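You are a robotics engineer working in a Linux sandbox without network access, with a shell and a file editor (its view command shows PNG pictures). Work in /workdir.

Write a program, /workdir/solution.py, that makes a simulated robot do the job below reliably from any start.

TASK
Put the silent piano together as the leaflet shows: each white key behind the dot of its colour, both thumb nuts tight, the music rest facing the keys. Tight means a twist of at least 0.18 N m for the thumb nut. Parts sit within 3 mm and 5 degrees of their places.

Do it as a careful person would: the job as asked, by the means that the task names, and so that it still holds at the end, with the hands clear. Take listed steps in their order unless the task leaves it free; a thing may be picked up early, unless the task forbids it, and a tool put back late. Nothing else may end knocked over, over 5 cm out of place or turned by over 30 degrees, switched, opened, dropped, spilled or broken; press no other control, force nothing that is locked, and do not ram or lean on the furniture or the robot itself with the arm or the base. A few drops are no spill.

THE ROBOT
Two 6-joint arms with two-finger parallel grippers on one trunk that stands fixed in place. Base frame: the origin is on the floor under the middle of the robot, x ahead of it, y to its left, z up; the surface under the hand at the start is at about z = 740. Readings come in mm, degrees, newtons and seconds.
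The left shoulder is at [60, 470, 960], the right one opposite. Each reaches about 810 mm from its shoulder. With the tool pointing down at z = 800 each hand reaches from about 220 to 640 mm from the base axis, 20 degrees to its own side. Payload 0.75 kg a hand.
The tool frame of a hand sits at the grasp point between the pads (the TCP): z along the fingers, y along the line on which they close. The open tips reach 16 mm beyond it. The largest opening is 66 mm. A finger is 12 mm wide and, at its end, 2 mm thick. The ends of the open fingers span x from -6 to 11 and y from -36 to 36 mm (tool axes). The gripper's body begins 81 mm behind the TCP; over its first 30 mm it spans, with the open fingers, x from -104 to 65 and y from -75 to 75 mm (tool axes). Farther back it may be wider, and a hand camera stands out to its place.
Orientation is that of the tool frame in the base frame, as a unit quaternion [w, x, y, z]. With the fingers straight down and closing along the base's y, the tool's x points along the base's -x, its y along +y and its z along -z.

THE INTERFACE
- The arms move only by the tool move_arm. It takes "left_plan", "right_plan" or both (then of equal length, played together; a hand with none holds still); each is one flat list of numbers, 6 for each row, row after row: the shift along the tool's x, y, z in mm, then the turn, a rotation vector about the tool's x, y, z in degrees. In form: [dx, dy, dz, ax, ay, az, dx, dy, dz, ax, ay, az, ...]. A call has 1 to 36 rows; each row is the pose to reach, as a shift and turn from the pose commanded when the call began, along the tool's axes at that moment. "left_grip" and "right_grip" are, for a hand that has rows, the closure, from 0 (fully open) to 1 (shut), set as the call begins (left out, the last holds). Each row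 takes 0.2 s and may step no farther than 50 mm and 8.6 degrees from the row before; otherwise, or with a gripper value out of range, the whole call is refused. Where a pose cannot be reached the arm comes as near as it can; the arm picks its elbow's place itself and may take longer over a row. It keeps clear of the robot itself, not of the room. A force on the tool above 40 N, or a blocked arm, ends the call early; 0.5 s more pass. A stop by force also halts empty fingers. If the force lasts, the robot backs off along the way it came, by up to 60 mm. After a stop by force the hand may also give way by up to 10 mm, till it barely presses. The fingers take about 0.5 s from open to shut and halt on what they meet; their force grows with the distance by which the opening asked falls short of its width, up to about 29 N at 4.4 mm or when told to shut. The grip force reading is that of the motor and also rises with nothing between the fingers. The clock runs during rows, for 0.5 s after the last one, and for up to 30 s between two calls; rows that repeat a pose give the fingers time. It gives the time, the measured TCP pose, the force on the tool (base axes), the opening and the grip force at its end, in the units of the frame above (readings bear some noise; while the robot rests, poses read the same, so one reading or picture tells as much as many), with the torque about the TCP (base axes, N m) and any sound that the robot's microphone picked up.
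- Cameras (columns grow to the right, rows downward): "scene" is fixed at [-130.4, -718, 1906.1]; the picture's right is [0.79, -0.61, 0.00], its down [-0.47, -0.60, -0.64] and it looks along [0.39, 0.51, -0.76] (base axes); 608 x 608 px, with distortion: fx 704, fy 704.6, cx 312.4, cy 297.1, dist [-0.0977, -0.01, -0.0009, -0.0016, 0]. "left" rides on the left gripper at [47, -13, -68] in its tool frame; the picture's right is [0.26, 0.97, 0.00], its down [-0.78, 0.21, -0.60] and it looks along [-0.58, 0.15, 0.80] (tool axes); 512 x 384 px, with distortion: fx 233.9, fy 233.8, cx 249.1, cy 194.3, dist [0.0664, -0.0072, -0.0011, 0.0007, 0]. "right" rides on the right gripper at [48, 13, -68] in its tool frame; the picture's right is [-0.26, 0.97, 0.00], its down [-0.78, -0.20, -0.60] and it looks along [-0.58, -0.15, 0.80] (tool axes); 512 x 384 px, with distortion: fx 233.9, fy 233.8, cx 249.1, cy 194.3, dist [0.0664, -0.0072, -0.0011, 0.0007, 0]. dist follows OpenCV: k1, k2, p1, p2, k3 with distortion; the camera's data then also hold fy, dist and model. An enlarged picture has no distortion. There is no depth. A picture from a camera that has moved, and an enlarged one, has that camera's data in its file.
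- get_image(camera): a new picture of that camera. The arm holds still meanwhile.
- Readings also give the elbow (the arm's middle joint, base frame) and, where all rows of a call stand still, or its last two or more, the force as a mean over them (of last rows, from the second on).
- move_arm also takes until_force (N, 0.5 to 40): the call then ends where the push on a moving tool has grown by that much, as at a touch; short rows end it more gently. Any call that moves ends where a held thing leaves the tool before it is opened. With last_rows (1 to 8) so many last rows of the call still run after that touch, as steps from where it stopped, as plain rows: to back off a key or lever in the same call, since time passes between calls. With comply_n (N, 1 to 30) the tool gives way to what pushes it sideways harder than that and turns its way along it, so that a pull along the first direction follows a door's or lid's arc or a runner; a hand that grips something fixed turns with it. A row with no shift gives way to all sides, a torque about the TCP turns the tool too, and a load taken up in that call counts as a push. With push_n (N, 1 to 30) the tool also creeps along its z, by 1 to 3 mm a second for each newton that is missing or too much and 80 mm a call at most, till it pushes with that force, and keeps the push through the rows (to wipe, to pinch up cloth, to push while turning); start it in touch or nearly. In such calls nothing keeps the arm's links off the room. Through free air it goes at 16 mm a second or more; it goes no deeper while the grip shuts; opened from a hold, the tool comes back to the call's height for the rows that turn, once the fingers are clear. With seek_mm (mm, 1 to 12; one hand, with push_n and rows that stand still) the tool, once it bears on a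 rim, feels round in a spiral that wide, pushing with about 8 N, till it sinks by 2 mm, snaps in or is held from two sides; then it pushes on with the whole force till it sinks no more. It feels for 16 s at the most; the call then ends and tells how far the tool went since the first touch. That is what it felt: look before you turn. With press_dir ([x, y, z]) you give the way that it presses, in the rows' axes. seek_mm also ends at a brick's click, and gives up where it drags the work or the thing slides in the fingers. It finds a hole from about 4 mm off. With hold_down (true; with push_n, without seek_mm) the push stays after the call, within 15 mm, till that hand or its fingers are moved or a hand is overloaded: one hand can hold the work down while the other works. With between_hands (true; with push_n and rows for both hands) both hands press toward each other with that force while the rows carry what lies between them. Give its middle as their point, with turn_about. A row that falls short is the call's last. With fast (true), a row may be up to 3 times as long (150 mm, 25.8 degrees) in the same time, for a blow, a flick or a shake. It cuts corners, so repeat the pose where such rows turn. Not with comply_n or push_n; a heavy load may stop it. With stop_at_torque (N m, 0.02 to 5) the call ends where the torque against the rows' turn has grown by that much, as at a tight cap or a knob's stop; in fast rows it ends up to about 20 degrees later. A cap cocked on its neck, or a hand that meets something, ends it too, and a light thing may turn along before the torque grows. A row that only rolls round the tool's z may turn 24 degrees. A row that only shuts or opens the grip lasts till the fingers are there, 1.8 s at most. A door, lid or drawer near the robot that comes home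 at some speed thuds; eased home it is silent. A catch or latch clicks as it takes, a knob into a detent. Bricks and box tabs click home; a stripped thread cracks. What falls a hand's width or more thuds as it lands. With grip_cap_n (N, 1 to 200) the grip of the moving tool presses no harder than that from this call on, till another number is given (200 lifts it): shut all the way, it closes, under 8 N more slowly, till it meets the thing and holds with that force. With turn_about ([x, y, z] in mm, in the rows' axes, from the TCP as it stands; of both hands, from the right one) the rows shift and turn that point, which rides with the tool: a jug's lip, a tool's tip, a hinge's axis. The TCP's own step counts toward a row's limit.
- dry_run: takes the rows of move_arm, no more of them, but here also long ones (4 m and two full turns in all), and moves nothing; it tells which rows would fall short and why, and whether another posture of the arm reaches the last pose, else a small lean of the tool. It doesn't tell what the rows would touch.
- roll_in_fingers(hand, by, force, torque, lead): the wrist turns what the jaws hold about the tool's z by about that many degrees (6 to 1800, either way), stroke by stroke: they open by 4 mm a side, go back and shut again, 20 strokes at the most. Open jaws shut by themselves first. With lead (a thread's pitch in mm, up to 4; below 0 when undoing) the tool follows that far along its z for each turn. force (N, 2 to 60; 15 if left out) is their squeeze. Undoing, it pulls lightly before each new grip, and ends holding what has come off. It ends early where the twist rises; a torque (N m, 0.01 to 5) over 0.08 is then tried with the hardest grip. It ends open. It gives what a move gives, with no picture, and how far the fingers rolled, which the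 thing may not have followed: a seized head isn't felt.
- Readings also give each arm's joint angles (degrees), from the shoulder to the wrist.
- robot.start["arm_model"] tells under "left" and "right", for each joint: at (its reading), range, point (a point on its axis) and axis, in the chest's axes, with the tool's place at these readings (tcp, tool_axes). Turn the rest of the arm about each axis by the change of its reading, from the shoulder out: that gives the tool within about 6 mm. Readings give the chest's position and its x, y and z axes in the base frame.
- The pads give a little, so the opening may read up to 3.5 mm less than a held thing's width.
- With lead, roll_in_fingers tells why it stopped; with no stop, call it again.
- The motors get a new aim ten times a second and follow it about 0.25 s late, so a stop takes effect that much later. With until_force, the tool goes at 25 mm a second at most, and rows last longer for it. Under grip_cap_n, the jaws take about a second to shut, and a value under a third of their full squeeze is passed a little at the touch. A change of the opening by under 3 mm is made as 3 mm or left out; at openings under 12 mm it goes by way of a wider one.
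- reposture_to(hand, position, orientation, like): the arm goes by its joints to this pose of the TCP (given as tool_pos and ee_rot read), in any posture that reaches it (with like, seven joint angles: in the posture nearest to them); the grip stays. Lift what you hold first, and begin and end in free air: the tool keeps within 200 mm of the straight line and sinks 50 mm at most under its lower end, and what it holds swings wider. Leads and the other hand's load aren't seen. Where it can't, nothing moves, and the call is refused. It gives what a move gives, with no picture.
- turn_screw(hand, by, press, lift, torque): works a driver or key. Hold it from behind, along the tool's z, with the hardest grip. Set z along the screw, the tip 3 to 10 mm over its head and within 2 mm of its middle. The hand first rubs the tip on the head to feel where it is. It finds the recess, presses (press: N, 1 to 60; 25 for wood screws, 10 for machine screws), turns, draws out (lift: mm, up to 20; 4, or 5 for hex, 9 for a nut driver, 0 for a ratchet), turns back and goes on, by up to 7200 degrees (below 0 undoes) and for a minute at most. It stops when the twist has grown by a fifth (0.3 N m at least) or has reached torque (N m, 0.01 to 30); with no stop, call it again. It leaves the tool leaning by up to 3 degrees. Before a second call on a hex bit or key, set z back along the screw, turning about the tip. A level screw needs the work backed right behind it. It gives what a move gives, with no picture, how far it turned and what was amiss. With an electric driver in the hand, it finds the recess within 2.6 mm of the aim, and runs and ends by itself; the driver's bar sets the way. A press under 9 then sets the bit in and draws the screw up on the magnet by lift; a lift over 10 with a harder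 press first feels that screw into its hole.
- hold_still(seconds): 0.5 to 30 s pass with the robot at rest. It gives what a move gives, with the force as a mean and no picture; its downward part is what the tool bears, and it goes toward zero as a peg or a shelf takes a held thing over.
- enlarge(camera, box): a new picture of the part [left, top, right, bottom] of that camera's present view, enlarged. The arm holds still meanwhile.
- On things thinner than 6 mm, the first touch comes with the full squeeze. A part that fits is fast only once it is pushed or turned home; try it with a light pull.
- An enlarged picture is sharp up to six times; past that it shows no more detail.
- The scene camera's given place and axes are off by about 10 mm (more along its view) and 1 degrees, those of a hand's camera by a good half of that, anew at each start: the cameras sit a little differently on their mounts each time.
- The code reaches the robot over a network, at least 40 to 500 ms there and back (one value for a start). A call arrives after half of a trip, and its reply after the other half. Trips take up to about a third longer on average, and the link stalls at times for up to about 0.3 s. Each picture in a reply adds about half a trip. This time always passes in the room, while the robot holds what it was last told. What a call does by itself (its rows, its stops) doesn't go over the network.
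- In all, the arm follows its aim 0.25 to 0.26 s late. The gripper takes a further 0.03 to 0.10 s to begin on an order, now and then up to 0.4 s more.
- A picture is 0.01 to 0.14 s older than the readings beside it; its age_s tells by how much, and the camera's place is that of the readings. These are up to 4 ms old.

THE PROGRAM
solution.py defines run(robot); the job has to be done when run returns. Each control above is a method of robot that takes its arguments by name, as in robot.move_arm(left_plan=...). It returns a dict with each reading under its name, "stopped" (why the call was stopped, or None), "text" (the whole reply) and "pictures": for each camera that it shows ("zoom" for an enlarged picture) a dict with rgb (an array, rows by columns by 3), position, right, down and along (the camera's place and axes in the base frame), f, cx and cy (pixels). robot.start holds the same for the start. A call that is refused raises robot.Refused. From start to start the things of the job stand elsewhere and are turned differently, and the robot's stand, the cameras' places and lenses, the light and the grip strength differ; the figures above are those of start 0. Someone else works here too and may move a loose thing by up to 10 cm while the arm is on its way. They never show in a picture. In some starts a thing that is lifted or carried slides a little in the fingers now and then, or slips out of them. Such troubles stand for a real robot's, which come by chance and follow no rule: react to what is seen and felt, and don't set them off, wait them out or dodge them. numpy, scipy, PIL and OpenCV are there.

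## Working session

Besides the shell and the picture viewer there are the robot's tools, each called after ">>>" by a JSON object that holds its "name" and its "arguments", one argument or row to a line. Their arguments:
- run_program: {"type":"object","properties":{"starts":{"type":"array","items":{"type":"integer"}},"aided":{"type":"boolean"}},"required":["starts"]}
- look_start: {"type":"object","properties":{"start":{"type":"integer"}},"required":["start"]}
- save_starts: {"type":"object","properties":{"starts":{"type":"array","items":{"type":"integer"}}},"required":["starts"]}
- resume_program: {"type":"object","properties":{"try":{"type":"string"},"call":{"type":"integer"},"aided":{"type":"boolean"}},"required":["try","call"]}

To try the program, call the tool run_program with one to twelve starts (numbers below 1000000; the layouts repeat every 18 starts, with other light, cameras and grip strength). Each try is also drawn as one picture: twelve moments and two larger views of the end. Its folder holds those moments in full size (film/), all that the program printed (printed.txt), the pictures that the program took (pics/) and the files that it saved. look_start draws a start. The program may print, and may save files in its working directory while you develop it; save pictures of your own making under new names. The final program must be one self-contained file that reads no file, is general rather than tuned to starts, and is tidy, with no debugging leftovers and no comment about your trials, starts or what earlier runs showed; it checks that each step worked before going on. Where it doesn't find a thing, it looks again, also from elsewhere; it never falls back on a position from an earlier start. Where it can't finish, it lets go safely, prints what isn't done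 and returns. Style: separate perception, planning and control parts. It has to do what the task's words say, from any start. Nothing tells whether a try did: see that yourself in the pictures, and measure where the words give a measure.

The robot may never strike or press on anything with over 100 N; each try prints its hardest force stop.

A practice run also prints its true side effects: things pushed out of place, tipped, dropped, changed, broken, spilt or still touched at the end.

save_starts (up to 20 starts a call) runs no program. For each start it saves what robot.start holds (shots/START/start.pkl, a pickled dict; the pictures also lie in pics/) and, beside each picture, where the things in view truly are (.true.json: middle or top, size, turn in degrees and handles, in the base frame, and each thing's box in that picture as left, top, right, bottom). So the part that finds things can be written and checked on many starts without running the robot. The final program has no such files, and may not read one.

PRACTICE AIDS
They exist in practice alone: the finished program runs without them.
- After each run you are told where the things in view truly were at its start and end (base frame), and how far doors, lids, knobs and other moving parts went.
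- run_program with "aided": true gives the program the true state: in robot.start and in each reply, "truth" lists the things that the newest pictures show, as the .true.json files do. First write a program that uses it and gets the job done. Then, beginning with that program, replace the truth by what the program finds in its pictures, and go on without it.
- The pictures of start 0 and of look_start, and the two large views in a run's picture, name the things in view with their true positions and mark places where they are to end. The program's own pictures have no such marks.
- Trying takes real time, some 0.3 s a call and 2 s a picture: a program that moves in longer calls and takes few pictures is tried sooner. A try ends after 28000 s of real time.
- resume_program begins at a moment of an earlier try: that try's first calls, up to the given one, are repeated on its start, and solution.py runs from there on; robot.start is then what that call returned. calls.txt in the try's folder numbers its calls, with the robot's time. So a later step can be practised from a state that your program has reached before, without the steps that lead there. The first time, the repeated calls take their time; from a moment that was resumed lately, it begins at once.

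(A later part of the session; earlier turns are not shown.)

```bash
cd /workdir && cat src/a_geometry.py src/b_parts.py
```

```text
from collections import Counter, namedtuple
from contextlib import suppress
from copy import copy
from functools import cached_property, lru_cache
from itertools import product

import cv2
import numpy as np
from scipy.spatial import ConvexHull, KDTree
from scipy.spatial.transform import Rotation

HANDS = ("left", "right")
UP = np.array([0.0, 0.0, 1.0])


class Trouble(Exception):
    """A step didn't go as planned; the job looks again and retries."""


class Stopped(Trouble):
    """A move ended early: at a touch, at a torque, or because the load left the hand."""


# ======================================================================
# Geometry.  Lengths are in mm; poses are 4 x 4 matrices.
# ======================================================================

def pose(position=(0, 0, 0), rotation=None):
    """One pose, or a stack of them for a stack of positions."""
    T = np.tile(np.eye(4), np.shape(position)[:-1] + (1, 1))
    T[..., :3, 3] = position
    if rotation is not None:
        T[..., :3, :3] = rotation
    return T


def turn(axis, degrees):
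    """The pose that turns about the x, y or z axis."""
    c, s = np.cos(np.radians(degrees)), np.sin(np.radians(degrees))
    i, j = {"x": (1, 2), "y": (2, 0), "z": (0, 1)}[axis]
    T = np.eye(4)
    T[i, i], T[i, j], T[j, i], T[j, j] = c, -s, s, c
    return T


def shift(x=0.0, y=0.0, z=0.0):
    return pose((x, y, z))


def raised(T, height):
    return shift(z=height) @ T


def inverse(T):
    return pose(-T[:3, :3].T @ T[:3, 3], T[:3, :3].T)


def apply(T, points):
    return np.asarray(points, float) @ T[:3, :3].T + T[:3, 3]


def from_vector(v):
    """The pose of a shift (mm) and a rotation vector (degrees)."""
    return pose(v[..., :3], Rotation.from_rotvec(np.radians(v[..., 3:])).as_matrix())


def to_vector(T):
    return np.r_[T[:3, 3], np.degrees(Rotation.from_matrix(T[:3, :3]).as_rotvec())]


def between(A, B, fraction):
    """The pose that far along the straight way from A to B."""
    return A @ from_vector(to_vector(inverse(A) @ B) * fraction)


def gap(A, B):
    """Distance (mm) and angle (degrees) between two poses."""
    v = to_vector(inverse(A) @ B)
    return np.linalg.norm(v[:3]), np.linalg.norm(v[3:])


def yaw_of(T):
    return np.degrees(np.arctan2(T[1, 0], T[0, 0]))


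def lean_of(T):
    return np.degrees(np.arccos(np.clip(T[2, 2], -1, 1)))


def wrap(degrees):
    return (degrees + 180.0) % 360.0 - 180.0


def unit(v):
    return v / np.maximum(np.linalg.norm(v, axis=-1, keepdims=True), 1e-9)


def orthonormal(R):
    u, _, vt = np.linalg.svd(R)
    return u @ vt


def adjoint(T):
    """Takes a small shift and turn given in T's axes to the axes that T is given in."""
    A = np.zeros((6, 6))
    A[:3, :3] = A[3:, 3:] = T[:3, :3]
    A[:3, 3:] = np.cross(T[:3, 3], T[:3, :3], axisb=0, axisc=0) * np.radians(1)
    return A


def spread_of(*deviations):
    """The covariance of a pose with these deviations in x, y, z (mm) and about them (degrees)."""
    return np.diag(np.square(np.ravel(deviations)).astype(float))


def grid(*axes):
    return np.stack(np.meshgrid(*axes, indexing="ij"), axis=-1).reshape(-1, len(axes))


def pointing(position, yaw=0.0, tilt=0.0, roll=0.0):
    """A tool pose with the fingers down, the camera toward `yaw` and the tips tilted that way."""
    return pose(position) @ turn("z", yaw) @ turn("x", roll) @ turn("y", -tilt) @ turn("x", 180)


class Chain:
    """Kinematics of one arm with its elbow up.

    `errors` holds what the readings don't tell: six joint offsets, the camera's
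    misplacement on its mount and the shoulder's misplacement on the trunk.
    """

    LOW = np.array([-120.0, -100.0, 14.0, -150.0, 14.0, -172.0])
    HIGH = np.array([120.0, 68.0, 160.0, 150.0, 122.0, 172.0])
    AXES = (2, 1, 1, 2, 1, 2)
    CRANK, UPPER, FORE, HAND = 59.55, 300.0, 300.0, 199.7

    def __init__(self, shoulder, mount=None):
        self.shoulder = np.asarray(shoulder, float)
        self.mount = mount
        self.errors = np.zeros(18)

    def base(self):
        return pose(self.shoulder) @ from_vector(self.errors[12:])

    def frames(self, q):
        """The frames of the six joints and of the tool."""
        links = (shift(), shift(), shift(self.CRANK, 0, self.UPPER), shift(0, 0, self.FORE), shift(), shift())
        frames, T = [], self.base()
        for link, axis, angle in zip(links, self.AXES, q + self.errors[:6]):
            T = T @ link @ turn("xyz"[axis], angle)
            frames.append(T)
        return frames + [T @ shift(0, 0, self.HAND)]

    def tool(self, q):
        return self.frames(q)[-1]

    def camera_in_tool(self):
        return self.mount @ from_vector(self.errors[6:12])

    def camera(self, q):
        return self.tool(q) @ self.camera_in_tool()

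    def jacobian(self, q, at):
        """How a frame `at` that rides on the hand moves, in its own axes, with each joint."""
        return np.stack([adjoint(inverse(at) @ frame)[:, 3 + axis]
                         for frame, axis in zip(self.frames(q), self.AXES)], axis=1)

    def sensitivity(self, q):
        """How the camera moves, in its own axes, with each of the errors."""
        camera = self.camera(q)
        return np.hstack([self.jacobian(q, camera), np.eye(6), adjoint(inverse(camera) @ self.base())])

    def joints(self, T):
        """Joint angles for one tool pose or a stack of them; NaN where the arm is too short."""
        T = inverse(self.base()) @ T
        x, y, z = np.moveaxis(T[..., :3, 3] - self.HAND * T[..., :3, 2], -1, 0)
        upper, crank = np.hypot(self.CRANK, self.UPPER), np.arctan2(self.CRANK, self.UPPER)
        span = np.sqrt(x * x + y * y + z * z)
        with np.errstate(invalid="ignore"):
            bend = np.arccos((span ** 2 - upper ** 2 - self.FORE ** 2) / (2 * upper * self.FORE))
            lift = np.arctan2(np.hypot(x, y), z) \
                - np.arccos((span ** 2 + upper ** 2 - self.FORE ** 2) / (2 * upper * span))
        waist, pitch = np.arctan2(y, x), lift + bend
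        c, s, cp, sp = np.cos(waist), np.sin(waist), np.cos(pitch), np.sin(pitch)
        forearm = np.stack([np.stack([c * cp, s * cp, -sp], -1), np.stack([-s, c, 0 * c], -1),
                            np.stack([c * sp, s * sp, cp], -1)], -2)
        R = forearm @ T[..., :3, :3]
        angles = [waist, lift - crank, bend + crank, np.arctan2(R[..., 1, 2], R[..., 0, 2]),
                  np.arccos(np.clip(R[..., 2, 2], -1, 1)), np.arctan2(R[..., 2, 1], -R[..., 2, 0])]
        return np.degrees(np.stack(angles, -1)) - self.errors[:6]

    def slack(self, q):
        """Degrees to the nearest joint limit; negative beyond it."""
        return np.nan_to_num(np.minimum(q - self.LOW, self.HIGH - q).min(-1), nan=-99.0)

    def gravity(self, q):
        """The torque (N m) that the arm's weight puts on each joint."""
        frames = self.frames(q)
        masses = ((1, (30, 0, 200), 0.8), (2, (0, 0, 130), 0.55), (4, (0, 0, 30), 0.3), (5, (-10, 0, 100), 0.6))
        return np.array([sum(np.cross(apply(frames[link], middle) - frame[:3, 3], -9.8e-3 * mass * UP) @ frame[:3, axis]
                             for link, middle, mass in masses if link >= joint)
                         for joint, (frame, axis) in enumerate(zip(frames, self.AXES))])


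# ======================================================================
# The parts: their shapes, colours and places on the bed
# ======================================================================

TABLE, IVORY, WOOD, EBONY, WALNUT, FELT, BRASS, STEEL, LEAD, HOLE, BORE, UNKNOWN, DOT = range(13)
DOT_NAMES = ("red", "orange", "yellow", "green", "teal", "blue", "purple", "pink")
COLOURS = np.array([
    (100, 122, 141), (214, 215, 213), (186, 163, 115), (56, 56, 54), (108, 85, 67), (152, 73, 75),
    (175, 145, 60), (185, 186, 186), (132, 133, 132), (30, 22, 15), (105, 82, 48), (100, 100, 100),
    (170, 82, 80), (212, 148, 90), (218, 203, 100), (90, 145, 92), (76, 148, 150), (72, 104, 164),
    (122, 94, 156), (212, 158, 176)], np.float32)

TABLE_Z = 740.0
PIN_X = np.r_[-30.8 - 13.99 * np.arange(4, -1, -1), -23.5 + 94 / 7 * (np.arange(7) + 0.5), 82.25]
WHITE_PINS, BLACK_PINS = (0, 2, 4, 5, 7, 9, 11, 12), (1, 3, 6, 8, 10)
PIN_Y, PIN_PITCH, PIN_TOP, KEY_SEAT, KEY_HEIGHT = 20.0, 74.0, 41.5, 23.5, 15.0
STUD_X, STUD_Y, STUD_TOP, RAIL_SEAT, RAIL_HEIGHT = 109.0, 43.0, 65.0, 43.0, 14.0
PEG_X, PEG_TOP = 55.0, 23.6
NUT_SIZE, NUT_HEIGHT = 25.5, 14.0
DOT_Y = -114.0
STEPS = ("white", "black", "rail", "nut", "rest")


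def level(T):
    """The nearest pose that stands flat on the table."""
    return shift(*T[:2, 3], TABLE_Z) @ turn("z", yaw_of(T))


def stands_flat(T):
    return lean_of(T) < 4 and abs(T[2, 3] - TABLE_Z) < 5


class Solid:
    """A box or an upright cylinder of one material. `play` is how far (mm) it may lie from where it is thought to."""

    def __init__(self, frame, half, material, round=False, edges=True, bevel=0.0, play=0.0):
        self.frame, self.from_part = frame, inverse(frame)
        self.half, self.material = np.asarray(half, float), material
        self.round, self.edges, self.bevel, self.play = round, edges, bevel, play

    def moved(self, T, play):
        return Solid(T @ self.frame, self.half, self.material, self.round, self.edges, self.bevel, play)

    def corners(self):
        return apply(self.frame, grid((-1, 1), (-1, 1), (-1, 1)) * self.half)

    def outline(self):
        """Points on the edges, in units of the half sizes, and the edges' directions there."""
        if not self.edges:
            return np.zeros((0, 3)), np.zeros((0, 3))
        if self.round:
            a = np.linspace(0, 2 * np.pi, max(20, int(self.half[0] * 4)), endpoint=False)
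            return np.c_[np.cos(a), np.sin(a), np.ones_like(a)], np.c_[-np.sin(a), np.cos(a), 0 * a]
        points, tangents = [], []
        for axis in range(3):
            steps = np.linspace(-1, 1, int(self.half[axis] / 0.7) + 1)[1:-1]
            points.append(np.roll(grid((-1, 1), (-1, 1), steps), axis + 1, axis=1))
            tangents.append(np.tile(np.eye(3)[axis], (len(points[-1]), 1)))
        return np.concatenate(points), np.concatenate(tangents)


def box(x, y, z, material, edges=True, bevel=0.0):
    low, high = np.array([x, y, z], float).T
    return Solid(pose((low + high) / 2), np.abs(high - low) / 2, material, False, edges, bevel)


def post(x, y, z, diameter, material, edges=True):
    return Solid(shift(x, y, sum(z) / 2), (diameter / 2, diameter / 2, (z[1] - z[0]) / 2), material, True, edges)


def disc(x, y, z, diameter, material):
    return post(x, y, (z - 0.5, z + 0.05), diameter, material)


class Shape:
    """A rigid body made of solids, with the points of its edges."""

    def __init__(self, solids):
        self.solids = solids
        points, tangents, outward, traits = [], [], [], []
        for solid in solids:
            at, along = solid.outline()
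            points.append(apply(solid.frame, at * solid.half))
            tangents.append(along @ solid.frame[:3, :3].T)
            outward.append((at * (1 - np.abs(along))) @ solid.frame[:3, :3].T)
            size = 2 * solid.half[0] if solid.round else 99.0
            traits.append(np.tile((size, solid.bevel, solid.play), (len(at), 1)))
        self.points, self.tangents, self.outward = map(np.concatenate, (points, tangents, outward))
        self.sizes, self.bevels, plays = np.concatenate(traits).T
        self.plays = np.maximum(plays, self.bevels * np.where(self.points[:, 2] < 0.1, 0.8, 0.35))
        corners = np.concatenate([solid.corners() for solid in solids])
        self.low, self.high = corners.min(0), corners.max(0)
        self.middle, self.extent = (self.high + self.low) / 2, (self.high - self.low) / 2

    def contains(self, points, margin):
        return np.any([(np.abs(apply(solid.from_part, points)) < solid.half + margin).all(-1) for solid in self.solids], axis=0)

    def moved(self, T):
        return Shape([solid.moved(T, solid.play) for solid in self.solids])

    def lies(self):
        """The poses in which the shape can rest on a flat top, upright first, in axes that
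        have their origin under its centre and their x along it."""
        centre = np.average([solid.frame[:3, 3] for solid in self.solids], 0, [solid.half.prod() for solid in self.solids])
        faces = ConvexHull(np.concatenate([solid.corners() for solid in self.solids])).equations
        depths, along, lies = -faces @ np.r_[centre, 1], np.eye(3)[self.extent[:2].argmax()], {}
        for roll in range(0, 360, 45):
            up = Rotation.from_rotvec(np.radians(roll) * along).apply(UP)
            for _ in range(6):
                face = np.argmin(faces[:, :3] @ up / depths)
                up = -faces[face, :3]
            across = unit(np.cross(up, along))
            rotation = np.array([np.cross(across, up), across, up])
            lies.setdefault(tuple(np.round(3 * up)), pose(depths[face] * UP - rotation @ centre, rotation))
        return list(lies.values())


def bed_shape():
    """The key bed: x runs to the player's right, y from the dots to the back."""
    inner = (-95.5, 95.5)
    solids = [box((-122, 122), (-140, 140), (0, 10.5), WALNUT, bevel=1.5),
              box(inner, (-140, -117), (0, 22), WALNUT, bevel=1.5),
              box(inner, (-102, -84), (10.5, 14.3), FELT)]
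    for y in ((15, 25), (88, 126)):
        solids += [box(inner, y, (10.5, KEY_SEAT - 1.5), WALNUT, False), box(inner, y, (KEY_SEAT - 1.5, KEY_SEAT), FELT)]
    for side in (-1, 1):
        cheek = (side * 95.5, side * 122)
        solids += [box(cheek, (-140, 27), (0, 31.4), WALNUT, bevel=1.5),
                   box(cheek, (27, 140), (0, RAIL_SEAT), WALNUT, bevel=1.5),
                   post(side * STUD_X, STUD_Y, (RAIL_SEAT, STUD_TOP), 6, UNKNOWN, False)]
    solids += [disc((i - 3.5) * 23.5, -128.3, 22, 17, DOT + i) for i in range(8)]
    solids += [post(x, y, (KEY_SEAT, PIN_TOP), 4, UNKNOWN, False) for x in PIN_X for y in (PIN_Y, PIN_Y + PIN_PITCH)]
    return Shape(solids)


def head_offset(note):
    return (note - 3.5) * 23.5 - PIN_X[WHITE_PINS[note]]


def stem_width(note):
    return 13.4 if note < 3 else 12.7 if note < 7 else 22.5


def key_tail(width):
    """The wooden half of a key, whose origin is under its front hole."""
    return [box((-width / 2, width / 2), (-8, 111), (0, KEY_HEIGHT), WOOD, bevel=0.4),
            disc(0, 0, KEY_HEIGHT, 4.6, BORE), disc(0, PIN_PITCH, KEY_HEIGHT, 4.6, BORE),
            disc(0, 91, KEY_HEIGHT, 9.1, LEAD), disc(0, 103, KEY_HEIGHT, 9.1, LEAD)]


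def white_key_shape(note):
    width, head = stem_width(note), head_offset(note)
    return Shape(key_tail(width) + [
        box((-width / 2, width / 2), (-87, -8), (0, KEY_HEIGHT), IVORY, bevel=0.4),
        box((head - 11.25, head + 11.25), (-134, -87), (0, KEY_HEIGHT), IVORY, bevel=0.4),
        disc(head, DOT_Y, KEY_HEIGHT, 16.9, DOT + note)])


def black_key_shape():
    return Shape(key_tail(12.4) + [box((-6.2, 6.2), (-85, -8), (0, KEY_HEIGHT), EBONY),
                                   box((-5.1, 5.1), (-80, -8), (KEY_HEIGHT, 26), EBONY)])


def rail_shape():
    solids = [box((-122, 122), (-14, 14), (0, RAIL_HEIGHT), WALNUT, bevel=1.0)]
    for side in (-1, 1):
        solids += [disc(side * STUD_X, 0, RAIL_HEIGHT, 7.7, HOLE),
                   post(side * PEG_X, 0, (RAIL_HEIGHT, PEG_TOP), 6, HOLE, False), disc(side * PEG_X, 0, PEG_TOP, 3.5, BRASS)]
    return Shape(solids)


def nut_shape():
    return Shape([post(0, 0, (0, NUT_HEIGHT), NUT_SIZE, BRASS), disc(0, 0, NUT_HEIGHT, 6.2, HOLE)])


def rest_shape():
    """The music rest, whose origin is midway between its holes; its ledge faces -y."""
    return Shape([box((-72, 72), (-12, 16), (0, 10), WOOD, bevel=0.8),
                  box((-70, 70), (10.5, 15.5), (10, 85.5), WOOD, bevel=0.8)]
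                 + [disc(side * PEG_X, 0, 10, 7, BORE) for side in (-1, 1)])


class Seat:
    """A place on the bed for a part whose `holes` go `depth` mm down over pins; `turns` fit equally well."""

    def __init__(self, kind, position, holes, depth, turns=(0,), note=None, play=0.5):
        self.kind, self.note, self.pose, self.depth, self.play = kind, note, pose(position), depth, play
        self.holes, self.turns = np.array(holes, float), np.stack([turn("z", yaw) for yaw in turns])

    def poses(self, bed):
        return bed @ self.pose @ self.turns

    def nearest(self, bed, T):
        return max(self.poses(bed), key=lambda goal: goal[:3, 0] @ T[:3, 0])

    def offsets(self, bed, T):
        """How far each hole of a part at T lies from its place."""
        return apply(inverse(self.nearest(bed, T)) @ T, self.holes) - self.holes


def seats_on_bed():
    key_holes, key_depth = [(0, 0, 0), (0, PIN_PITCH, 0)], PIN_TOP - KEY_SEAT
    rail_top = RAIL_SEAT + RAIL_HEIGHT
    return [*(Seat("white", (PIN_X[pin], PIN_Y, KEY_SEAT), key_holes, key_depth, note=note)
              for note, pin in enumerate(WHITE_PINS)),
            *(Seat("black", (PIN_X[pin], PIN_Y, KEY_SEAT), key_holes, key_depth) for pin in BLACK_PINS),
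            Seat("rail", (0, STUD_Y, RAIL_SEAT), [(-STUD_X, 0, 0), (STUD_X, 0, 0)], STUD_TOP - RAIL_SEAT, (0, 180), play=2.0),
            *(Seat("nut", (x, STUD_Y, rail_top), [(0, 0, 0)], STUD_TOP - rail_top, range(0, 360, 15))
              for x in (-STUD_X, STUD_X)),
            Seat("rest", (0, STUD_Y, rail_top), [(-PEG_X, 0, 0), (PEG_X, 0, 0)], PEG_TOP - RAIL_HEIGHT, play=1.5)]


def finger_corners(opening):
    """For each finger, in the tool's axes, the corners of a hull around it."""
    levels = (((-1.5, 8.5), (0, 2), 16), ((-20, 20), (3.5, 18), -25), ((-27, 24), (5, 23), -42),
              ((-27, 22), (5, 30), -45), ((-27, 22), (5, 36), -53), ((-27, 22), (5, 36), -60))
    section = [(x, y, z) for xs, ys, z in levels for x in xs for y in ys]
    return [(np.array(section, float) + (0, opening / 2, 0)) * (1, side, 1) for side in (-1, 1)]


def carriage_corners(opening):
    """The corners of the slides that carry the fingers."""
    return [grid((-45, -5), side * (opening / 2 + np.array([12, 70])), (-58, -44)) for side in (-1, 1)]


@lru_cache
def hand_points(opening):
    """Points on the hand in the tool's axes: those on the fingers' ends, and all the others."""
    ends, others = [], []
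    for corners in finger_corners(opening):
        levels = corners.reshape(-1, 4, 3)
        for fraction in np.r_[0:0.6:0.075, 0.75, 1.0]:
            a, b, c, d = levels[0] + fraction * (levels[1] - levels[0])
            ring = np.concatenate([np.linspace(a, c, 5), np.linspace(b, d, 5)])
            (ends if fraction < 0.6 else others).append(ring)
        others.append(levels[2])
    others += [grid((-25, 0, 22), np.linspace(-78, 78, 12), [-66]),
               grid((45, 65), (-26, 0, 26), [-62]),
               grid((-45, -60, -75, -90, -105), np.linspace(-33, 33, 5), [-88]),
               grid([-120], (-33, 0, 33), [-112])]
    return np.concatenate(ends), np.concatenate(others)


PAD = shift(3.6, 0, 15.5)


@lru_cache
def hand_bulk():
    """Points all through the room that a hand takes up with its wrist."""
    return np.concatenate([*hand_points(40), *carriage_corners(40),
                           grid(np.linspace(-104, 65, 9), np.linspace(-75, 75, 8), np.linspace(-85, -205, 7))])


def hands_apart(first, second):
    """Whether two hands at these tool poses keep clear of each other."""
    distances, _ = KDTree(hand_bulk()).query(apply(inverse(first) @ second, hand_bulk()), distance_upper_bound=26)
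    return np.isinf(distances).all()


class Grasp:
    """A way to hold a part: `hold` is the tool's pose in the part's axes. Only an `exact` one serves to seat it.

    The tips' place and the angles are given in `frame`, whose z points out of the face that the hand comes from.
    """

    def __init__(self, tips, yaw, tilt, width, cost, pad=PAD, exact=True, frame=None):
        hold = pointing(tips, yaw, tilt) @ inverse(pad)
        hold[2, 3] += tips[2] - apply(hold @ PAD, [(-4.7, 0, 0), (4.7, 0, 0)])[:, 2].min()
        self.rescue, frame = frame is not None, shift() if frame is None else frame
        self.hold, self.outward, self.quarter_turns = frame @ hold, frame[:3, 2], round(lean_of(frame) / 90)
        self.tilt, self.width, self.cost, self.exact = tilt, width, cost, exact
        self.opening, self.release = max(width + 13, 24.0), max(width + 7, 16.0)

    def tool(self, T, back=0.0):
        """The tool's pose for a part at T, drawn back from it by so much."""
        return T @ pose(back * self.outward) @ self.hold


def rescue_grasps(middle, width, height, sides=(0, 90, 180, 270)):
    """Holds from all sides on a fallen part, at a cross-section whose `middle` has x along the part."""
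    grasps = []
    for side in sides:
        across, deep = (height, width) if side % 180 else (width, height)
        grasps += [Grasp((0, 0, deep / 2 - bite), yaw, tilt, across, 2 * (bite < 6) + abs(tilt - 10) / 50, exact=False,
                         frame=middle @ turn("x", side))
                   for bite in (min(deep - 4, 12), 5.5) for yaw in (0, 180) for tilt in (-25, 0, 18, 33)]
    return grasps


def key_rescues(sections):
    return [grasp for y, width, height in sections
            for grasp in rescue_grasps(shift(0, y, height / 2) @ turn("z", 90), width, height)]


def key_grasps(width, height, stations):
    return [Grasp((0, y, height), yaw, tilt, width, abs(y - 38) / 80 + abs(tilt - 20) / 50 + 0.4 * (yaw < 0))
            for y in stations for yaw in (90, -90) for tilt in (-25, -12, 0, 12, 22, 30, 38)]


def white_key_grasps(note):
    head = [Grasp((head_offset(note), -100, 8.5), yaw, tilt, 22.5, 2.5) for yaw in (90, -90) for tilt in (-25, 0, 22, 35)]
    return key_grasps(stem_width(note), 8.5, (-68, -52, -36, -20, 22, 38, 54, 92)) + head \
        + key_rescues([(y, stem_width(note), KEY_HEIGHT) for y in (-65, -35, 20, 50, 90)])


@lru_cache
def black_key_grasps():
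    return key_grasps(12.4, 9.5, (-72, -56, -40, -24, 22, 38, 54, 92)) \
        + key_rescues([(y, 12.4, 26.0 if y < 0 else KEY_HEIGHT) for y in (-62, -28, 22, 55, 92)])


def rail_grasps():
    by_peg = [Grasp((x, 0, RAIL_HEIGHT + 1.5), yaw, tilt, 6.0, 4.0, exact=False)
              for x in (-PEG_X, PEG_X) for yaw in (90, -90) for tilt in (-12, 0, 12)]
    fallen = [grasp for x in (-88, -25, 25, 88) for grasp in rescue_grasps(shift(x, 0, RAIL_HEIGHT / 2), 28.0, RAIL_HEIGHT)]
    return by_peg + fallen + [Grasp((x, 0, 3.0), yaw, tilt, 28.0, (x / 50) ** 2 + abs(tilt - 15) / 50)
                     for x in range(-80, 81, 20) for yaw in (0, 180) for tilt in (-25, -12, 0, 12, 22, 30, 38)]


def rest_grasps():
    by_ledge = [grasp for x in (-62, -30, 30, 62) for grasp in rescue_grasps(shift(x, 2, 5), 28.0, 10.0, [90])]
    return by_ledge + [Grasp((x, 13, 66), yaw, tilt, 5.0, abs(x) / 100 + abs(tilt - 15) / 50)
            for x in (-55, -28, 0, 28, 55) for yaw in (0, 180) for tilt in (-30, -15, 0, 15, 30, 42, 52)]


@lru_cache
def nut_grasps():
    """An upright hand has the nut on its roll axis; a leaning one has it across the middle of the pads."""
    return [Grasp((0, 0, 3.5), yaw, -tilt, NUT_SIZE, tilt / 6, PAD @ shift(z=-2) if tilt else shift(z=15.5))
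            for yaw in range(0, 360, 30) for tilt in (0, 8, 14, 20, 26, 32, 37)]
```

```bash
cd /workdir && cat src/c_fit.py
```

```text
# ======================================================================
# Perception: pictures, and finding a shape in one
# ======================================================================

def tone(rgb):
    """Colour as two log ratios and a log brightness, each scaled by how much it tells."""
    logs = np.log(np.maximum(rgb, 0) + np.float32(10))
    r, g, b = logs[..., 0], logs[..., 1], logs[..., 2]
    return np.stack([(r - b) * 0.8, (2 * g - r - b) * 0.7, (r + g + b) * 0.2], axis=-1)


def table_colour(rgb):
    """The colour of the lit table top in a raw picture, or None if little of it shows."""
    pixels = cv2.blur(np.asarray(rgb, np.float32), (5, 5))[::4, ::4].reshape(-1, 3)
    tones = tone(pixels)
    pixels = pixels[(tones[:, 0] < -0.1) & (np.abs(tones[:, 1]) < 0.15) & (tones[:, 2] > 2.5)]
    if len(pixels) < 600:
        return None
    return np.median(pixels[pixels.sum(1) >= np.percentile(pixels.sum(1), 40)], axis=0)


class Picture:
    """An undistorted picture from a hand's camera; `pose` takes camera axes to the base frame."""

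    LOOKS = {TABLE: [COLOURS[TABLE] * k for k in (0.55, 0.8, 1.1)],
             IVORY: [COLOURS[IVORY] * k for k in (0.8, 1.05)],
             WOOD: [COLOURS[WOOD] * k for k in (0.6, 0.8, 1.05)],
             EBONY: [COLOURS[EBONY] * k for k in (0.45, 0.8, 1.3, 2.0)],
             WALNUT: [COLOURS[WALNUT] * k for k in (0.6, 0.85, 1.1)] + [(122, 108, 98)],
             FELT: [COLOURS[FELT] * k for k in (0.75, 1.05)],
             BRASS: [(95, 78, 32), (135, 112, 48), (185, 155, 70), (225, 205, 125), (235, 225, 170)]}

    def __init__(self, data, hand, q, opening, gain):
        self.hand, self.q, self.opening = hand, q, opening
        self.rgb = np.asarray(data["rgb"], np.float32) * np.float32(gain)
        self.smooth = cv2.GaussianBlur(self.rgb, (0, 0), 0.8)
        self.f = float(data["f"])
        self.centre = np.array([data["cx"], data["cy"]], float)
        self.height, self.width = self.rgb.shape[:2]
        self.pose = self.blind = self._odds = None

    def place(self, chain, margin):
        """Take the camera's pose from the arm's kinematics and blank out the fingers."""
        self.pose = chain.camera(self.q)
        mask = np.zeros((self.height, self.width), np.uint8)
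        for corners in finger_corners(self.opening) + carriage_corners(self.opening):
            pixels = self.project(apply(inverse(chain.camera_in_tool()), corners))
            cv2.fillConvexPoly(mask, cv2.convexHull(np.clip(pixels, -9000, 9000).astype(np.int32)), 1)
        self.blind = cv2.dilate(mask, np.ones((2 * margin + 1,) * 2, np.uint8)) > 0
        self._odds = None

    def odds(self):
        """For each material a map of how much a pixel looks like it: +1 to -1, and 0 where hidden."""
        if self._odds is None:
            tones = tone(self.smooth)
            a, b, c = np.moveaxis(tones, 2, 0).copy()
            squares = [np.min([(a - x) ** 2 + (b - y) ** 2 + (c - z) ** 2 for x, y, z in tone(np.float32(looks))], axis=0)
                       for looks in self.LOOKS.values()]
            self._odds = np.clip(1.9 - 10 * np.sqrt(squares), -1, 1) * ~self.blind
            self._odds[:, [0, -1]] = self._odds[:, :, [0, -1]] = 0
        return self._odds

    def table_only(self):
        """A light copy that only tells where the table shows."""
        light = copy(self)
        light.rgb, light.smooth, light._odds = None, None, np.float16(self.odds()[:TABLE + 1])
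        return light

    def news(self, bodies):
        """A copy in which what known bodies explain counts for little, and in which they count as table."""
        pixels = grid(np.arange(0.5, self.height, 2), np.arange(0.5, self.width, 2))[:, ::-1]
        expected = np.uint8(cast(bodies, self.pose[:3, 3], self.rays(pixels))[1]).reshape(self.height // 2, -1)
        expected = expected.repeat(2, 0).repeat(2, 1)
        news = copy(self)
        news._odds = odds = self.odds().copy()
        odds[TABLE] = np.take_along_axis(odds, np.minimum(expected, BRASS)[None], 0)[0] * (expected <= BRASS)
        for material in range(IVORY, BRASS + 1):
            known = cv2.dilate(np.uint8(expected == material), np.ones((3, 3), np.uint8)) > 0
            odds[material, known] = np.minimum(odds[material, known], 0.25)
        return news

    def project(self, points):
        """Pixels of points given in the camera's axes."""
        return points[..., :2] / np.maximum(points[..., 2:], 1e-3) * self.f + self.centre

    def pixels_of(self, points):
        return self.project(apply(inverse(self.pose), points))

    def rays(self, pixels):
        """Directions in the base frame, scaled to unit depth."""
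        flat = (pixels - self.centre) / self.f
        return np.concatenate([flat, np.ones_like(flat[..., :1])], axis=-1) @ self.pose[:3, :3].T

    def cells(self, pixels):
        """Row and column of the nearest pixel in the picture."""
        return (np.clip(pixels[..., 1] + 0.5, 0, self.height - 1).astype(np.intp),
                np.clip(pixels[..., 0] + 0.5, 0, self.width - 1).astype(np.intp))

    def shows(self, pixels, border=2):
        v, u = self.cells(pixels)
        return (u >= border) & (v >= border) & (u < self.width - border) & (v < self.height - border) & ~self.blind[v, u]

    def sample(self, pixels):
        pixels = pixels.astype(np.float32)
        return cv2.remap(self.smooth, pixels[..., 0], pixels[..., 1], cv2.INTER_LINEAR, borderMode=cv2.BORDER_REPLICATE)


def cast(bodies, origin, directions):
    """First hit of rays on (shape, pose) bodies: depth, material, upward part of the normal, body."""
    count = len(directions)
    depth, material = np.full(count, np.inf), np.full(count, TABLE)
    upward, owner = np.ones(count), np.full(count, -1)
    for index, (shape, T) in enumerate(bodies):
        o, d = apply(inverse(T), origin), directions @ T[:3, :3]
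        near, far = slabs(o - shape.middle, d.T, shape.extent)
        rays = np.nonzero((near.max(0) < far.min(0)) & (far.min(0) > 0) & (near.max(0) < depth))[0]
        d = d[rays].T
        for solid in shape.solids if len(rays) else ():
            so, sd = apply(solid.from_part, o), solid.from_part[:3, :3] @ d
            near, far = slabs(so, sd, solid.half)
            if solid.round:
                a, b = np.maximum((sd[:2] ** 2).sum(0), 1e-18), so[:2] @ sd[:2]
                root = np.sqrt(np.maximum(b * b - a * (so[:2] @ so[:2] - solid.half[0] ** 2), 0))
                near[:2], far[:2] = (-b - root) / a, (-b + root) / a
            enter = near.max(0)
            hit = np.nonzero((enter < far.min(0)) & (enter > 0) & (enter < depth[rays]))[0]
            if len(hit):
                face, which = near[:, hit].argmax(0), rays[hit]
                depth[which], material[which], owner[which] = enter[hit], solid.material, index
                upward[which] = (T[2, :3] @ solid.frame[:3, :3])[face] * -np.sign(sd[face, hit])
    return depth, material, upward, owner


def slabs(origin, directions, half):
    """Where rays enter and leave the three slabs of a box."""
    inverted = 1 / np.where(np.abs(directions) < 1e-9, 1e-9, directions)
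    a, b = (-half - origin)[:, None] * inverted, (half - origin)[:, None] * inverted
    return np.minimum(a, b), np.maximum(a, b)


class Template:
    """Spots on top of a shape and on the table around it, each with the material it should show."""

    COUNT = 240

    def __init__(self, shape):
        step = np.clip(shape.extent[:2].min() / 50, 1.0, 2.5)
        xs, ys = (np.arange(shape.low[i] - 12, shape.high[i] + 12, step) for i in (0, 1))
        plan, sky = grid(xs, ys), 1e4
        depth, material, _, _ = cast([(shape, np.eye(4))], sky * UP, np.c_[plan / sky, -np.ones(len(plan))])
        height = np.where(material == TABLE, 0.6 * min(shape.high[2], 15.0), sky - depth)
        labels, rng = material.reshape(len(xs), len(ys)), np.random.default_rng(0)
        tops = np.float32(height * (material != UNKNOWN)).reshape(labels.shape)
        in_the_open = cv2.dilate(tops, np.ones((2 * round(7 / step) + 1,) * 2, np.uint8)).ravel() < height + 8
        pools = {}
        for kind in range(BRASS + 1):
            inside = cv2.distanceTransform((labels == kind).astype(np.uint8), cv2.DIST_L2, 3).ravel() * step
            pool = np.nonzero((inside > 6) & (inside < 10) if kind == TABLE else (inside > 3) & in_the_open)[0]
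            if len(pool) * step ** 2 > 40:
                pools[kind] = pool
        self.materials = np.resize(list(pools), self.COUNT).astype(np.int32)
        wall = (height > 80) & (material == WOOD)
        if wall.any():
            pools[WOOD] = np.r_[pools[WOOD], np.repeat(np.nonzero(wall)[0], 8)]
        chosen = np.array([rng.choice(pools[kind]) for kind in self.materials])
        levels = height[chosen] * np.where(wall[chosen], rng.uniform(0.1, 0.95, self.COUNT), 1.0)
        self.points = np.c_[plan[chosen], levels].astype(np.float32)
        self.around_origin = [kind for kind, pool in pools.items() if np.linalg.norm(plan[pool], axis=1).min() < 22]
        self.step = np.clip(shape.extent[:2].min() / 4, 3.0, 8.0)
        self.turns = np.stack([turn("z", yaw) for yaw in range(0, 360, 3 if shape.extent.max() > 30 else 360)])

    def score(self, picture, poses, count=COUNT):
        """How well the first `count` spots agree with the picture, for each pose."""
        lens = np.c_[[picture.f, 0, 0], [0, picture.f, 0], np.r_[picture.centre + 0.5, 1]] @ inverse(picture.pose)[:3]
        spots = np.c_[self.points[:count], np.ones(count, np.float32)].T
        u, v, depth = np.tensordot(lens, poses, (1, -2)).astype(np.float32) @ spots
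        scale = 1 / np.maximum(depth, 1)
        rows = np.clip(v * scale, 0, picture.height - 1).astype(np.int32) + picture.height * self.materials[:count]
        return picture.odds().take(rows * picture.width + np.clip(u * scale, 0, picture.width - 1).astype(np.int32)).mean(-1)

    def support(self, picture, T):
        """For each of the shape's own materials, the share of its spots in view and how well they agree."""
        pixels = picture.pixels_of(apply(T, self.points))
        shown, odds = picture.shows(pixels), picture.odds()[(self.materials, *picture.cells(pixels))]
        groups = [self.materials == kind for kind in set(self.materials) - {TABLE}]
        return (np.array([shown[group].mean() for group in groups]),
                min((odds[shown & group].mean() for group in groups if (shown & group).sum() > 9), default=0.0))

    def polish(self, picture, T, spread, rounds=7):
        """Climb to the best pose within `spread` by sampling ever closer around the best samples."""
        rng, mean, scatter = np.random.default_rng(0), np.zeros(6), 1.5 * spread
        stiffness = np.linalg.inv(spread + 1e-6 * np.eye(6))
        for _ in range(rounds):
            moves = rng.multivariate_normal(mean, scatter, 300, check_valid="ignore")
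            scores = self.score(picture, T @ from_vector(moves)) - 0.002 * ((moves @ stiffness) * moves).sum(1)
            best = moves[np.argsort(-scores)[:30]]
            mean, scatter = best.mean(0), np.cov(best.T) + 0.1 * scatter
        return T @ from_vector(mean)

    def on_table(self, picture, wanted):
        """Batches of all poses on the table, at places for which `wanted` holds and that show the right colours."""
        xs, ys = np.arange(170, 860, self.step), np.arange(-760, 760, self.step)
        places = grid(xs, ys, [TABLE_Z])
        odds = picture.odds()[(slice(None), *picture.cells(picture.pixels_of(places + 14 * UP)))]
        likely, near = np.ones(len(places), bool), np.ones((int(40 / self.step) | 1,) * 2, np.uint8)
        for kind in self.around_origin:
            likely &= cv2.dilate((odds[kind] > 0.3).reshape(len(xs), len(ys)).astype(np.uint8), near).ravel() > 0
        places = places[likely][wanted(places[likely])]
        for start in range(0, len(places), 100):
            yield (self.turns + pose(places[start:start + 100])[:, None] - np.eye(4)).reshape(-1, 4, 4)

    def candidates(self, picture, batches, limit):
        """The best distinct poses among some batches of them."""
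        def best(poses):
            return poses[np.argsort(-self.score(picture, poses, 48))[:1500]]

        poses = np.zeros((0, 4, 4))
        for batch in batches:
            poses = np.concatenate([poses if len(poses) < 5000 else best(poses), batch[self.score(picture, batch, 15) > 0.1]])
        poses = best(poses)
        scores, found = self.score(picture, poses), []
        while len(found) < limit and len(poses) and scores.max() > 0.18:
            best = poses[scores.argmax()]
            found.append(best)
            apart = np.linalg.norm(poses[:, :3, 3] - best[:3, 3], axis=1) > 20
            scores[~apart & (poses[:, :3, 0] @ best[:3, 0] > 0)] = -1
        return found


class Edges:
    """The points of one body's edges that a picture should show, with the colours on both sides."""

    def __init__(self, picture, shape, T, others):
        to_camera = inverse(picture.pose) @ T
        points = apply(to_camera, shape.points)
        pixels = picture.project(points)
        along = picture.project(points + 0.05 * shape.tangents @ to_camera[:3, :3].T) - pixels
        normals = unit(along[:, ::-1] * [1, -1])
        scale = picture.f / np.maximum(points[:, 2], 1.0)
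        keep = (np.arange(len(points)) % 2 == 0) | (scale > 1.8)
        keep &= (points[:, 2] > 20) & picture.shows(pixels + 3 * normals) & picture.shows(pixels - 3 * normals)
        ids = np.nonzero(keep & (np.linalg.norm(along, axis=1) > 0.02 * scale) & (shape.sizes * scale > 5))[0]
        probes = pixels[ids, None] + np.array([-2.5, -0.4, 0.4, 2.5])[:, None] * normals[ids, None]
        hits = cast([(shape, T)] + others, picture.pose[:3, 3], picture.rays(probes).reshape(-1, 3))
        depth, material, upward, owner = (values.reshape(-1, 4) for values in hits)
        ahead, slack = points[ids, 2, None] - depth[:, 1:3], 0.5 + 3.0 / scale[ids, None]
        seen = (ahead < slack).all(1) & ((np.abs(ahead) < slack) & (owner[:, 1:3] == 0)).any(1)
        colours = COLOURS[material] * (0.5 + 0.5 * np.clip(upward, 0, 1))[..., None]
        for shiny in (EBONY, BRASS):
            tops = (material == shiny) & (upward > 0.8) & (owner == 0)
            if tops[:, ::3].sum() > 8:
                colours[tops] = np.median(picture.smooth[picture.cells(probes[:, ::3][tops[:, ::3]])], axis=0)
        steps = np.linalg.norm(np.diff(tone(colours), axis=1), axis=2)
        plain = np.maximum(steps[:, 0], steps[:, 2]) < 0.45 * steps[:, 1]
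        across = unit(np.cross(shape.tangents[ids], shape.points[ids] - inverse(to_camera)[:3, 3]))
        jut = (shape.outward[ids] * across).sum(1)
        good = seen & plain & (steps[:, 1] > 0.2) & (material != UNKNOWN).all(1) & (material[:, 1:3] != EBONY).any(1)
        crease, sharp = material[:, 1] == material[:, 2], shape.bevels[ids] < 0.7
        good &= np.where(crease, sharp & (scale[ids] < 1.5), sharp | (np.abs(jut) >= 1))
        inset = across * (np.sign(jut) * np.maximum(np.abs(jut) - 1, 0) * shape.bevels[ids])[:, None]
        self.picture, self.ids = picture, ids[good]
        self.points, self.normals = shape.points[self.ids] - inset[good], normals[self.ids]
        self.colours, self.across = colours[good][:, 1:3], across[good]
        self.slack = np.clip(shape.plays[self.ids] * scale[self.ids], 1.0, 7.0)
        self.found = self.targets = None

    def weights(self):
        """How much each channel of tone counts: hue tells little in the dark, and brightness little in shadows."""
        hue = np.clip((self.colours.mean(2).min(1) - 15) / 50, 0.1, 1.0)
        hue_step = hue * np.linalg.norm(np.diff(tone(self.colours), axis=1)[:, 0, :2], axis=1)
        return np.c_[hue, hue, np.maximum(1 / (1 + (hue_step / 0.4) ** 2), 0.4)]

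    def search(self, T, reach):
        """Find each point's edge within `reach` pixels, or a little more than its slack, of where the pose puts it."""
        picture, side = self.picture, 4
        pixels = picture.pixels_of(apply(T, self.points))
        reach = np.maximum(reach, 1.5 * self.slack)[:, None]
        steps = np.arange(-round(2 * reach.max()) - side, round(2 * reach.max()) + side + 1) * 0.5
        probes = pixels[:, None] + steps[:, None] * self.normals[:, None]
        profile = picture.sample(probes)
        weights = self.weights()[:, None]
        tones, wanted = tone(profile) * weights, tone(self.colours) * weights
        before, after, step = tones[:, :-2 * side], tones[:, 2 * side:], wanted[:, 1] - wanted[:, 0]
        amount = ((after - before) * step[:, None]).sum(2) / (step ** 2).sum(1)[:, None]
        likeness = (unit(after - before) * unit(step)[:, None]).sum(2)
        oddness = np.minimum(np.linalg.norm(before - wanted[:, :1], axis=2), 1.0) \
            + np.minimum(np.linalg.norm(after - wanted[:, 1:], axis=2), 1.0)
        slope = ((profile[:, side + 1:-side + 1] - profile[:, side - 1:-side - 1])
                 * unit(profile[:, 2 * side:] - profile[:, :-2 * side])).sum(2)
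        peak = np.zeros_like(slope, bool)
        peak[:, 1:-1] = (slope[:, 1:-1] >= slope[:, :-2]) & (slope[:, 1:-1] > slope[:, 2:]) & (slope[:, 1:-1] > 1.5)
        shown = picture.shows(probes, 1)
        usable = peak & (amount > 0.3) & (likeness > 0.6) & shown[:, :-2 * side] & shown[:, 2 * side:]
        usable &= np.abs(steps[side:-side]) < reach
        score = np.minimum(amount, 1.0) - 0.7 * oddness - 0.4 * np.abs(steps[side:-side]) / reach
        best = np.clip(np.where(usable, score, -9).argmax(1), 1, slope.shape[1] - 2)
        rows = np.arange(len(best))
        a, b, c = slope[rows, best - 1], slope[rows, best], slope[rows, best + 1]
        offset = steps[best + side] + 0.25 * (a - c) / np.minimum(a - 2 * b + c, -1e-6)
        self.found = usable[rows, best]
        self.targets = (pixels + offset[:, None] * self.normals)[self.found]

    def misses(self, T):
        """How far (pixels) each found edge lies from where the pose puts it, and how that changes with it."""
        to_camera = inverse(self.picture.pose) @ T
        points, normals = self.points[self.found], self.normals[self.found]
        seen = apply(to_camera, points)
        misses = ((self.picture.project(seen) - self.targets) * normals).sum(1)
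        slopes = np.c_[normals, -(normals * seen[:, :2]).sum(1) / seen[:, 2]] * self.picture.f / seen[:, 2:]
        slopes = slopes @ to_camera[:3, :3]
        return misses, np.c_[slopes, np.cross(points, slopes) * np.radians(1)]


class Fit:
    """A shape moved from a guess onto its edges in a picture, as far as `spread` lets it."""

    def __init__(self, picture, shape, guess, spread, others, start=None, reaches=(5.0, 3.0, 1.5)):
        self.pose, self.spread = guess if start is None else start, spread
        self.share, self.count, self.pinned, self.prior = 0.0, 0, False, 1.0
        stiffness = np.linalg.inv(spread)
        for reach in reaches:
            self.edges = Edges(picture, shape, self.pose, others)
            if len(self.edges.ids) < 10:
                return
            self.edges.search(self.pose, reach)
            slack = self.edges.slack[self.edges.found]
            for width in np.geomspace(reach / 2, max(reach / 5, 0.5), 5):
                misses, slopes = self.edges.misses(self.pose)
                weights = 0.5 / slack ** 2 / (1 + (misses / np.maximum(width, slack / 2)) ** 2) ** 1.5
                self.information, self.gradient = slopes.T @ (slopes * weights[:, None]), slopes.T @ (weights * misses)
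                self.spread = np.linalg.inv(self.information + stiffness)
                step = -self.spread @ (self.gradient + stiffness @ to_vector(inverse(guess) @ self.pose))
                self.pose = self.pose @ from_vector(step)
                self.gradient = self.gradient + self.information @ step
        on_edge = np.zeros(len(self.edges.ids), bool)
        on_edge[self.edges.found] = np.abs(misses) < slack
        groups = [on_edge[np.abs(self.edges.across[:, axis]) > 0.5] for axis in np.argsort(np.abs(self.pose[2, :3]))[:2]]
        self.count, self.pinned = int(on_edge.sum()), min(group.sum() for group in groups) >= 5
        self.share = min([on_edge.mean()] + [group.mean() + 0.15 for group in groups if len(group) >= 8])

    def merit(self):
        return self.count * self.share * self.prior

    def doubt(self):
        """The standard deviation (mm) of the place, sideways."""
        return np.sqrt(np.linalg.eigvalsh(self.spread[:2, :2])[-1])


def dot_colour(picture, T):
    """Which dot a white key at about this pose carries; None if its head doesn't show."""
    pixels = picture.pixels_of(apply(T, grid(np.arange(-10.0, 11), DOT_Y + np.arange(-8.0, 9), [KEY_HEIGHT])))
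    if not picture.shows(pixels).all():
        return None
    tones = tone(picture.smooth[picture.cells(pixels)])
    hues = tones[:, :2] - np.median(tones[tones[:, 2] >= np.percentile(tones[:, 2], 85), :2], axis=0)
    hues = hues[(np.linalg.norm(hues, axis=1) > 0.09) & (np.linalg.norm(tones - tone(COLOURS[TABLE]), axis=1) > 0.1)]
    if len(hues) < 60:
        return None
    votes = np.bincount((unit(hues) @ unit(tone(COLOURS[DOT:])[:, :2]).T).argmax(1), minlength=8)
    return int(votes.argmax()) if votes.max() > 0.5 * len(hues) else None
```

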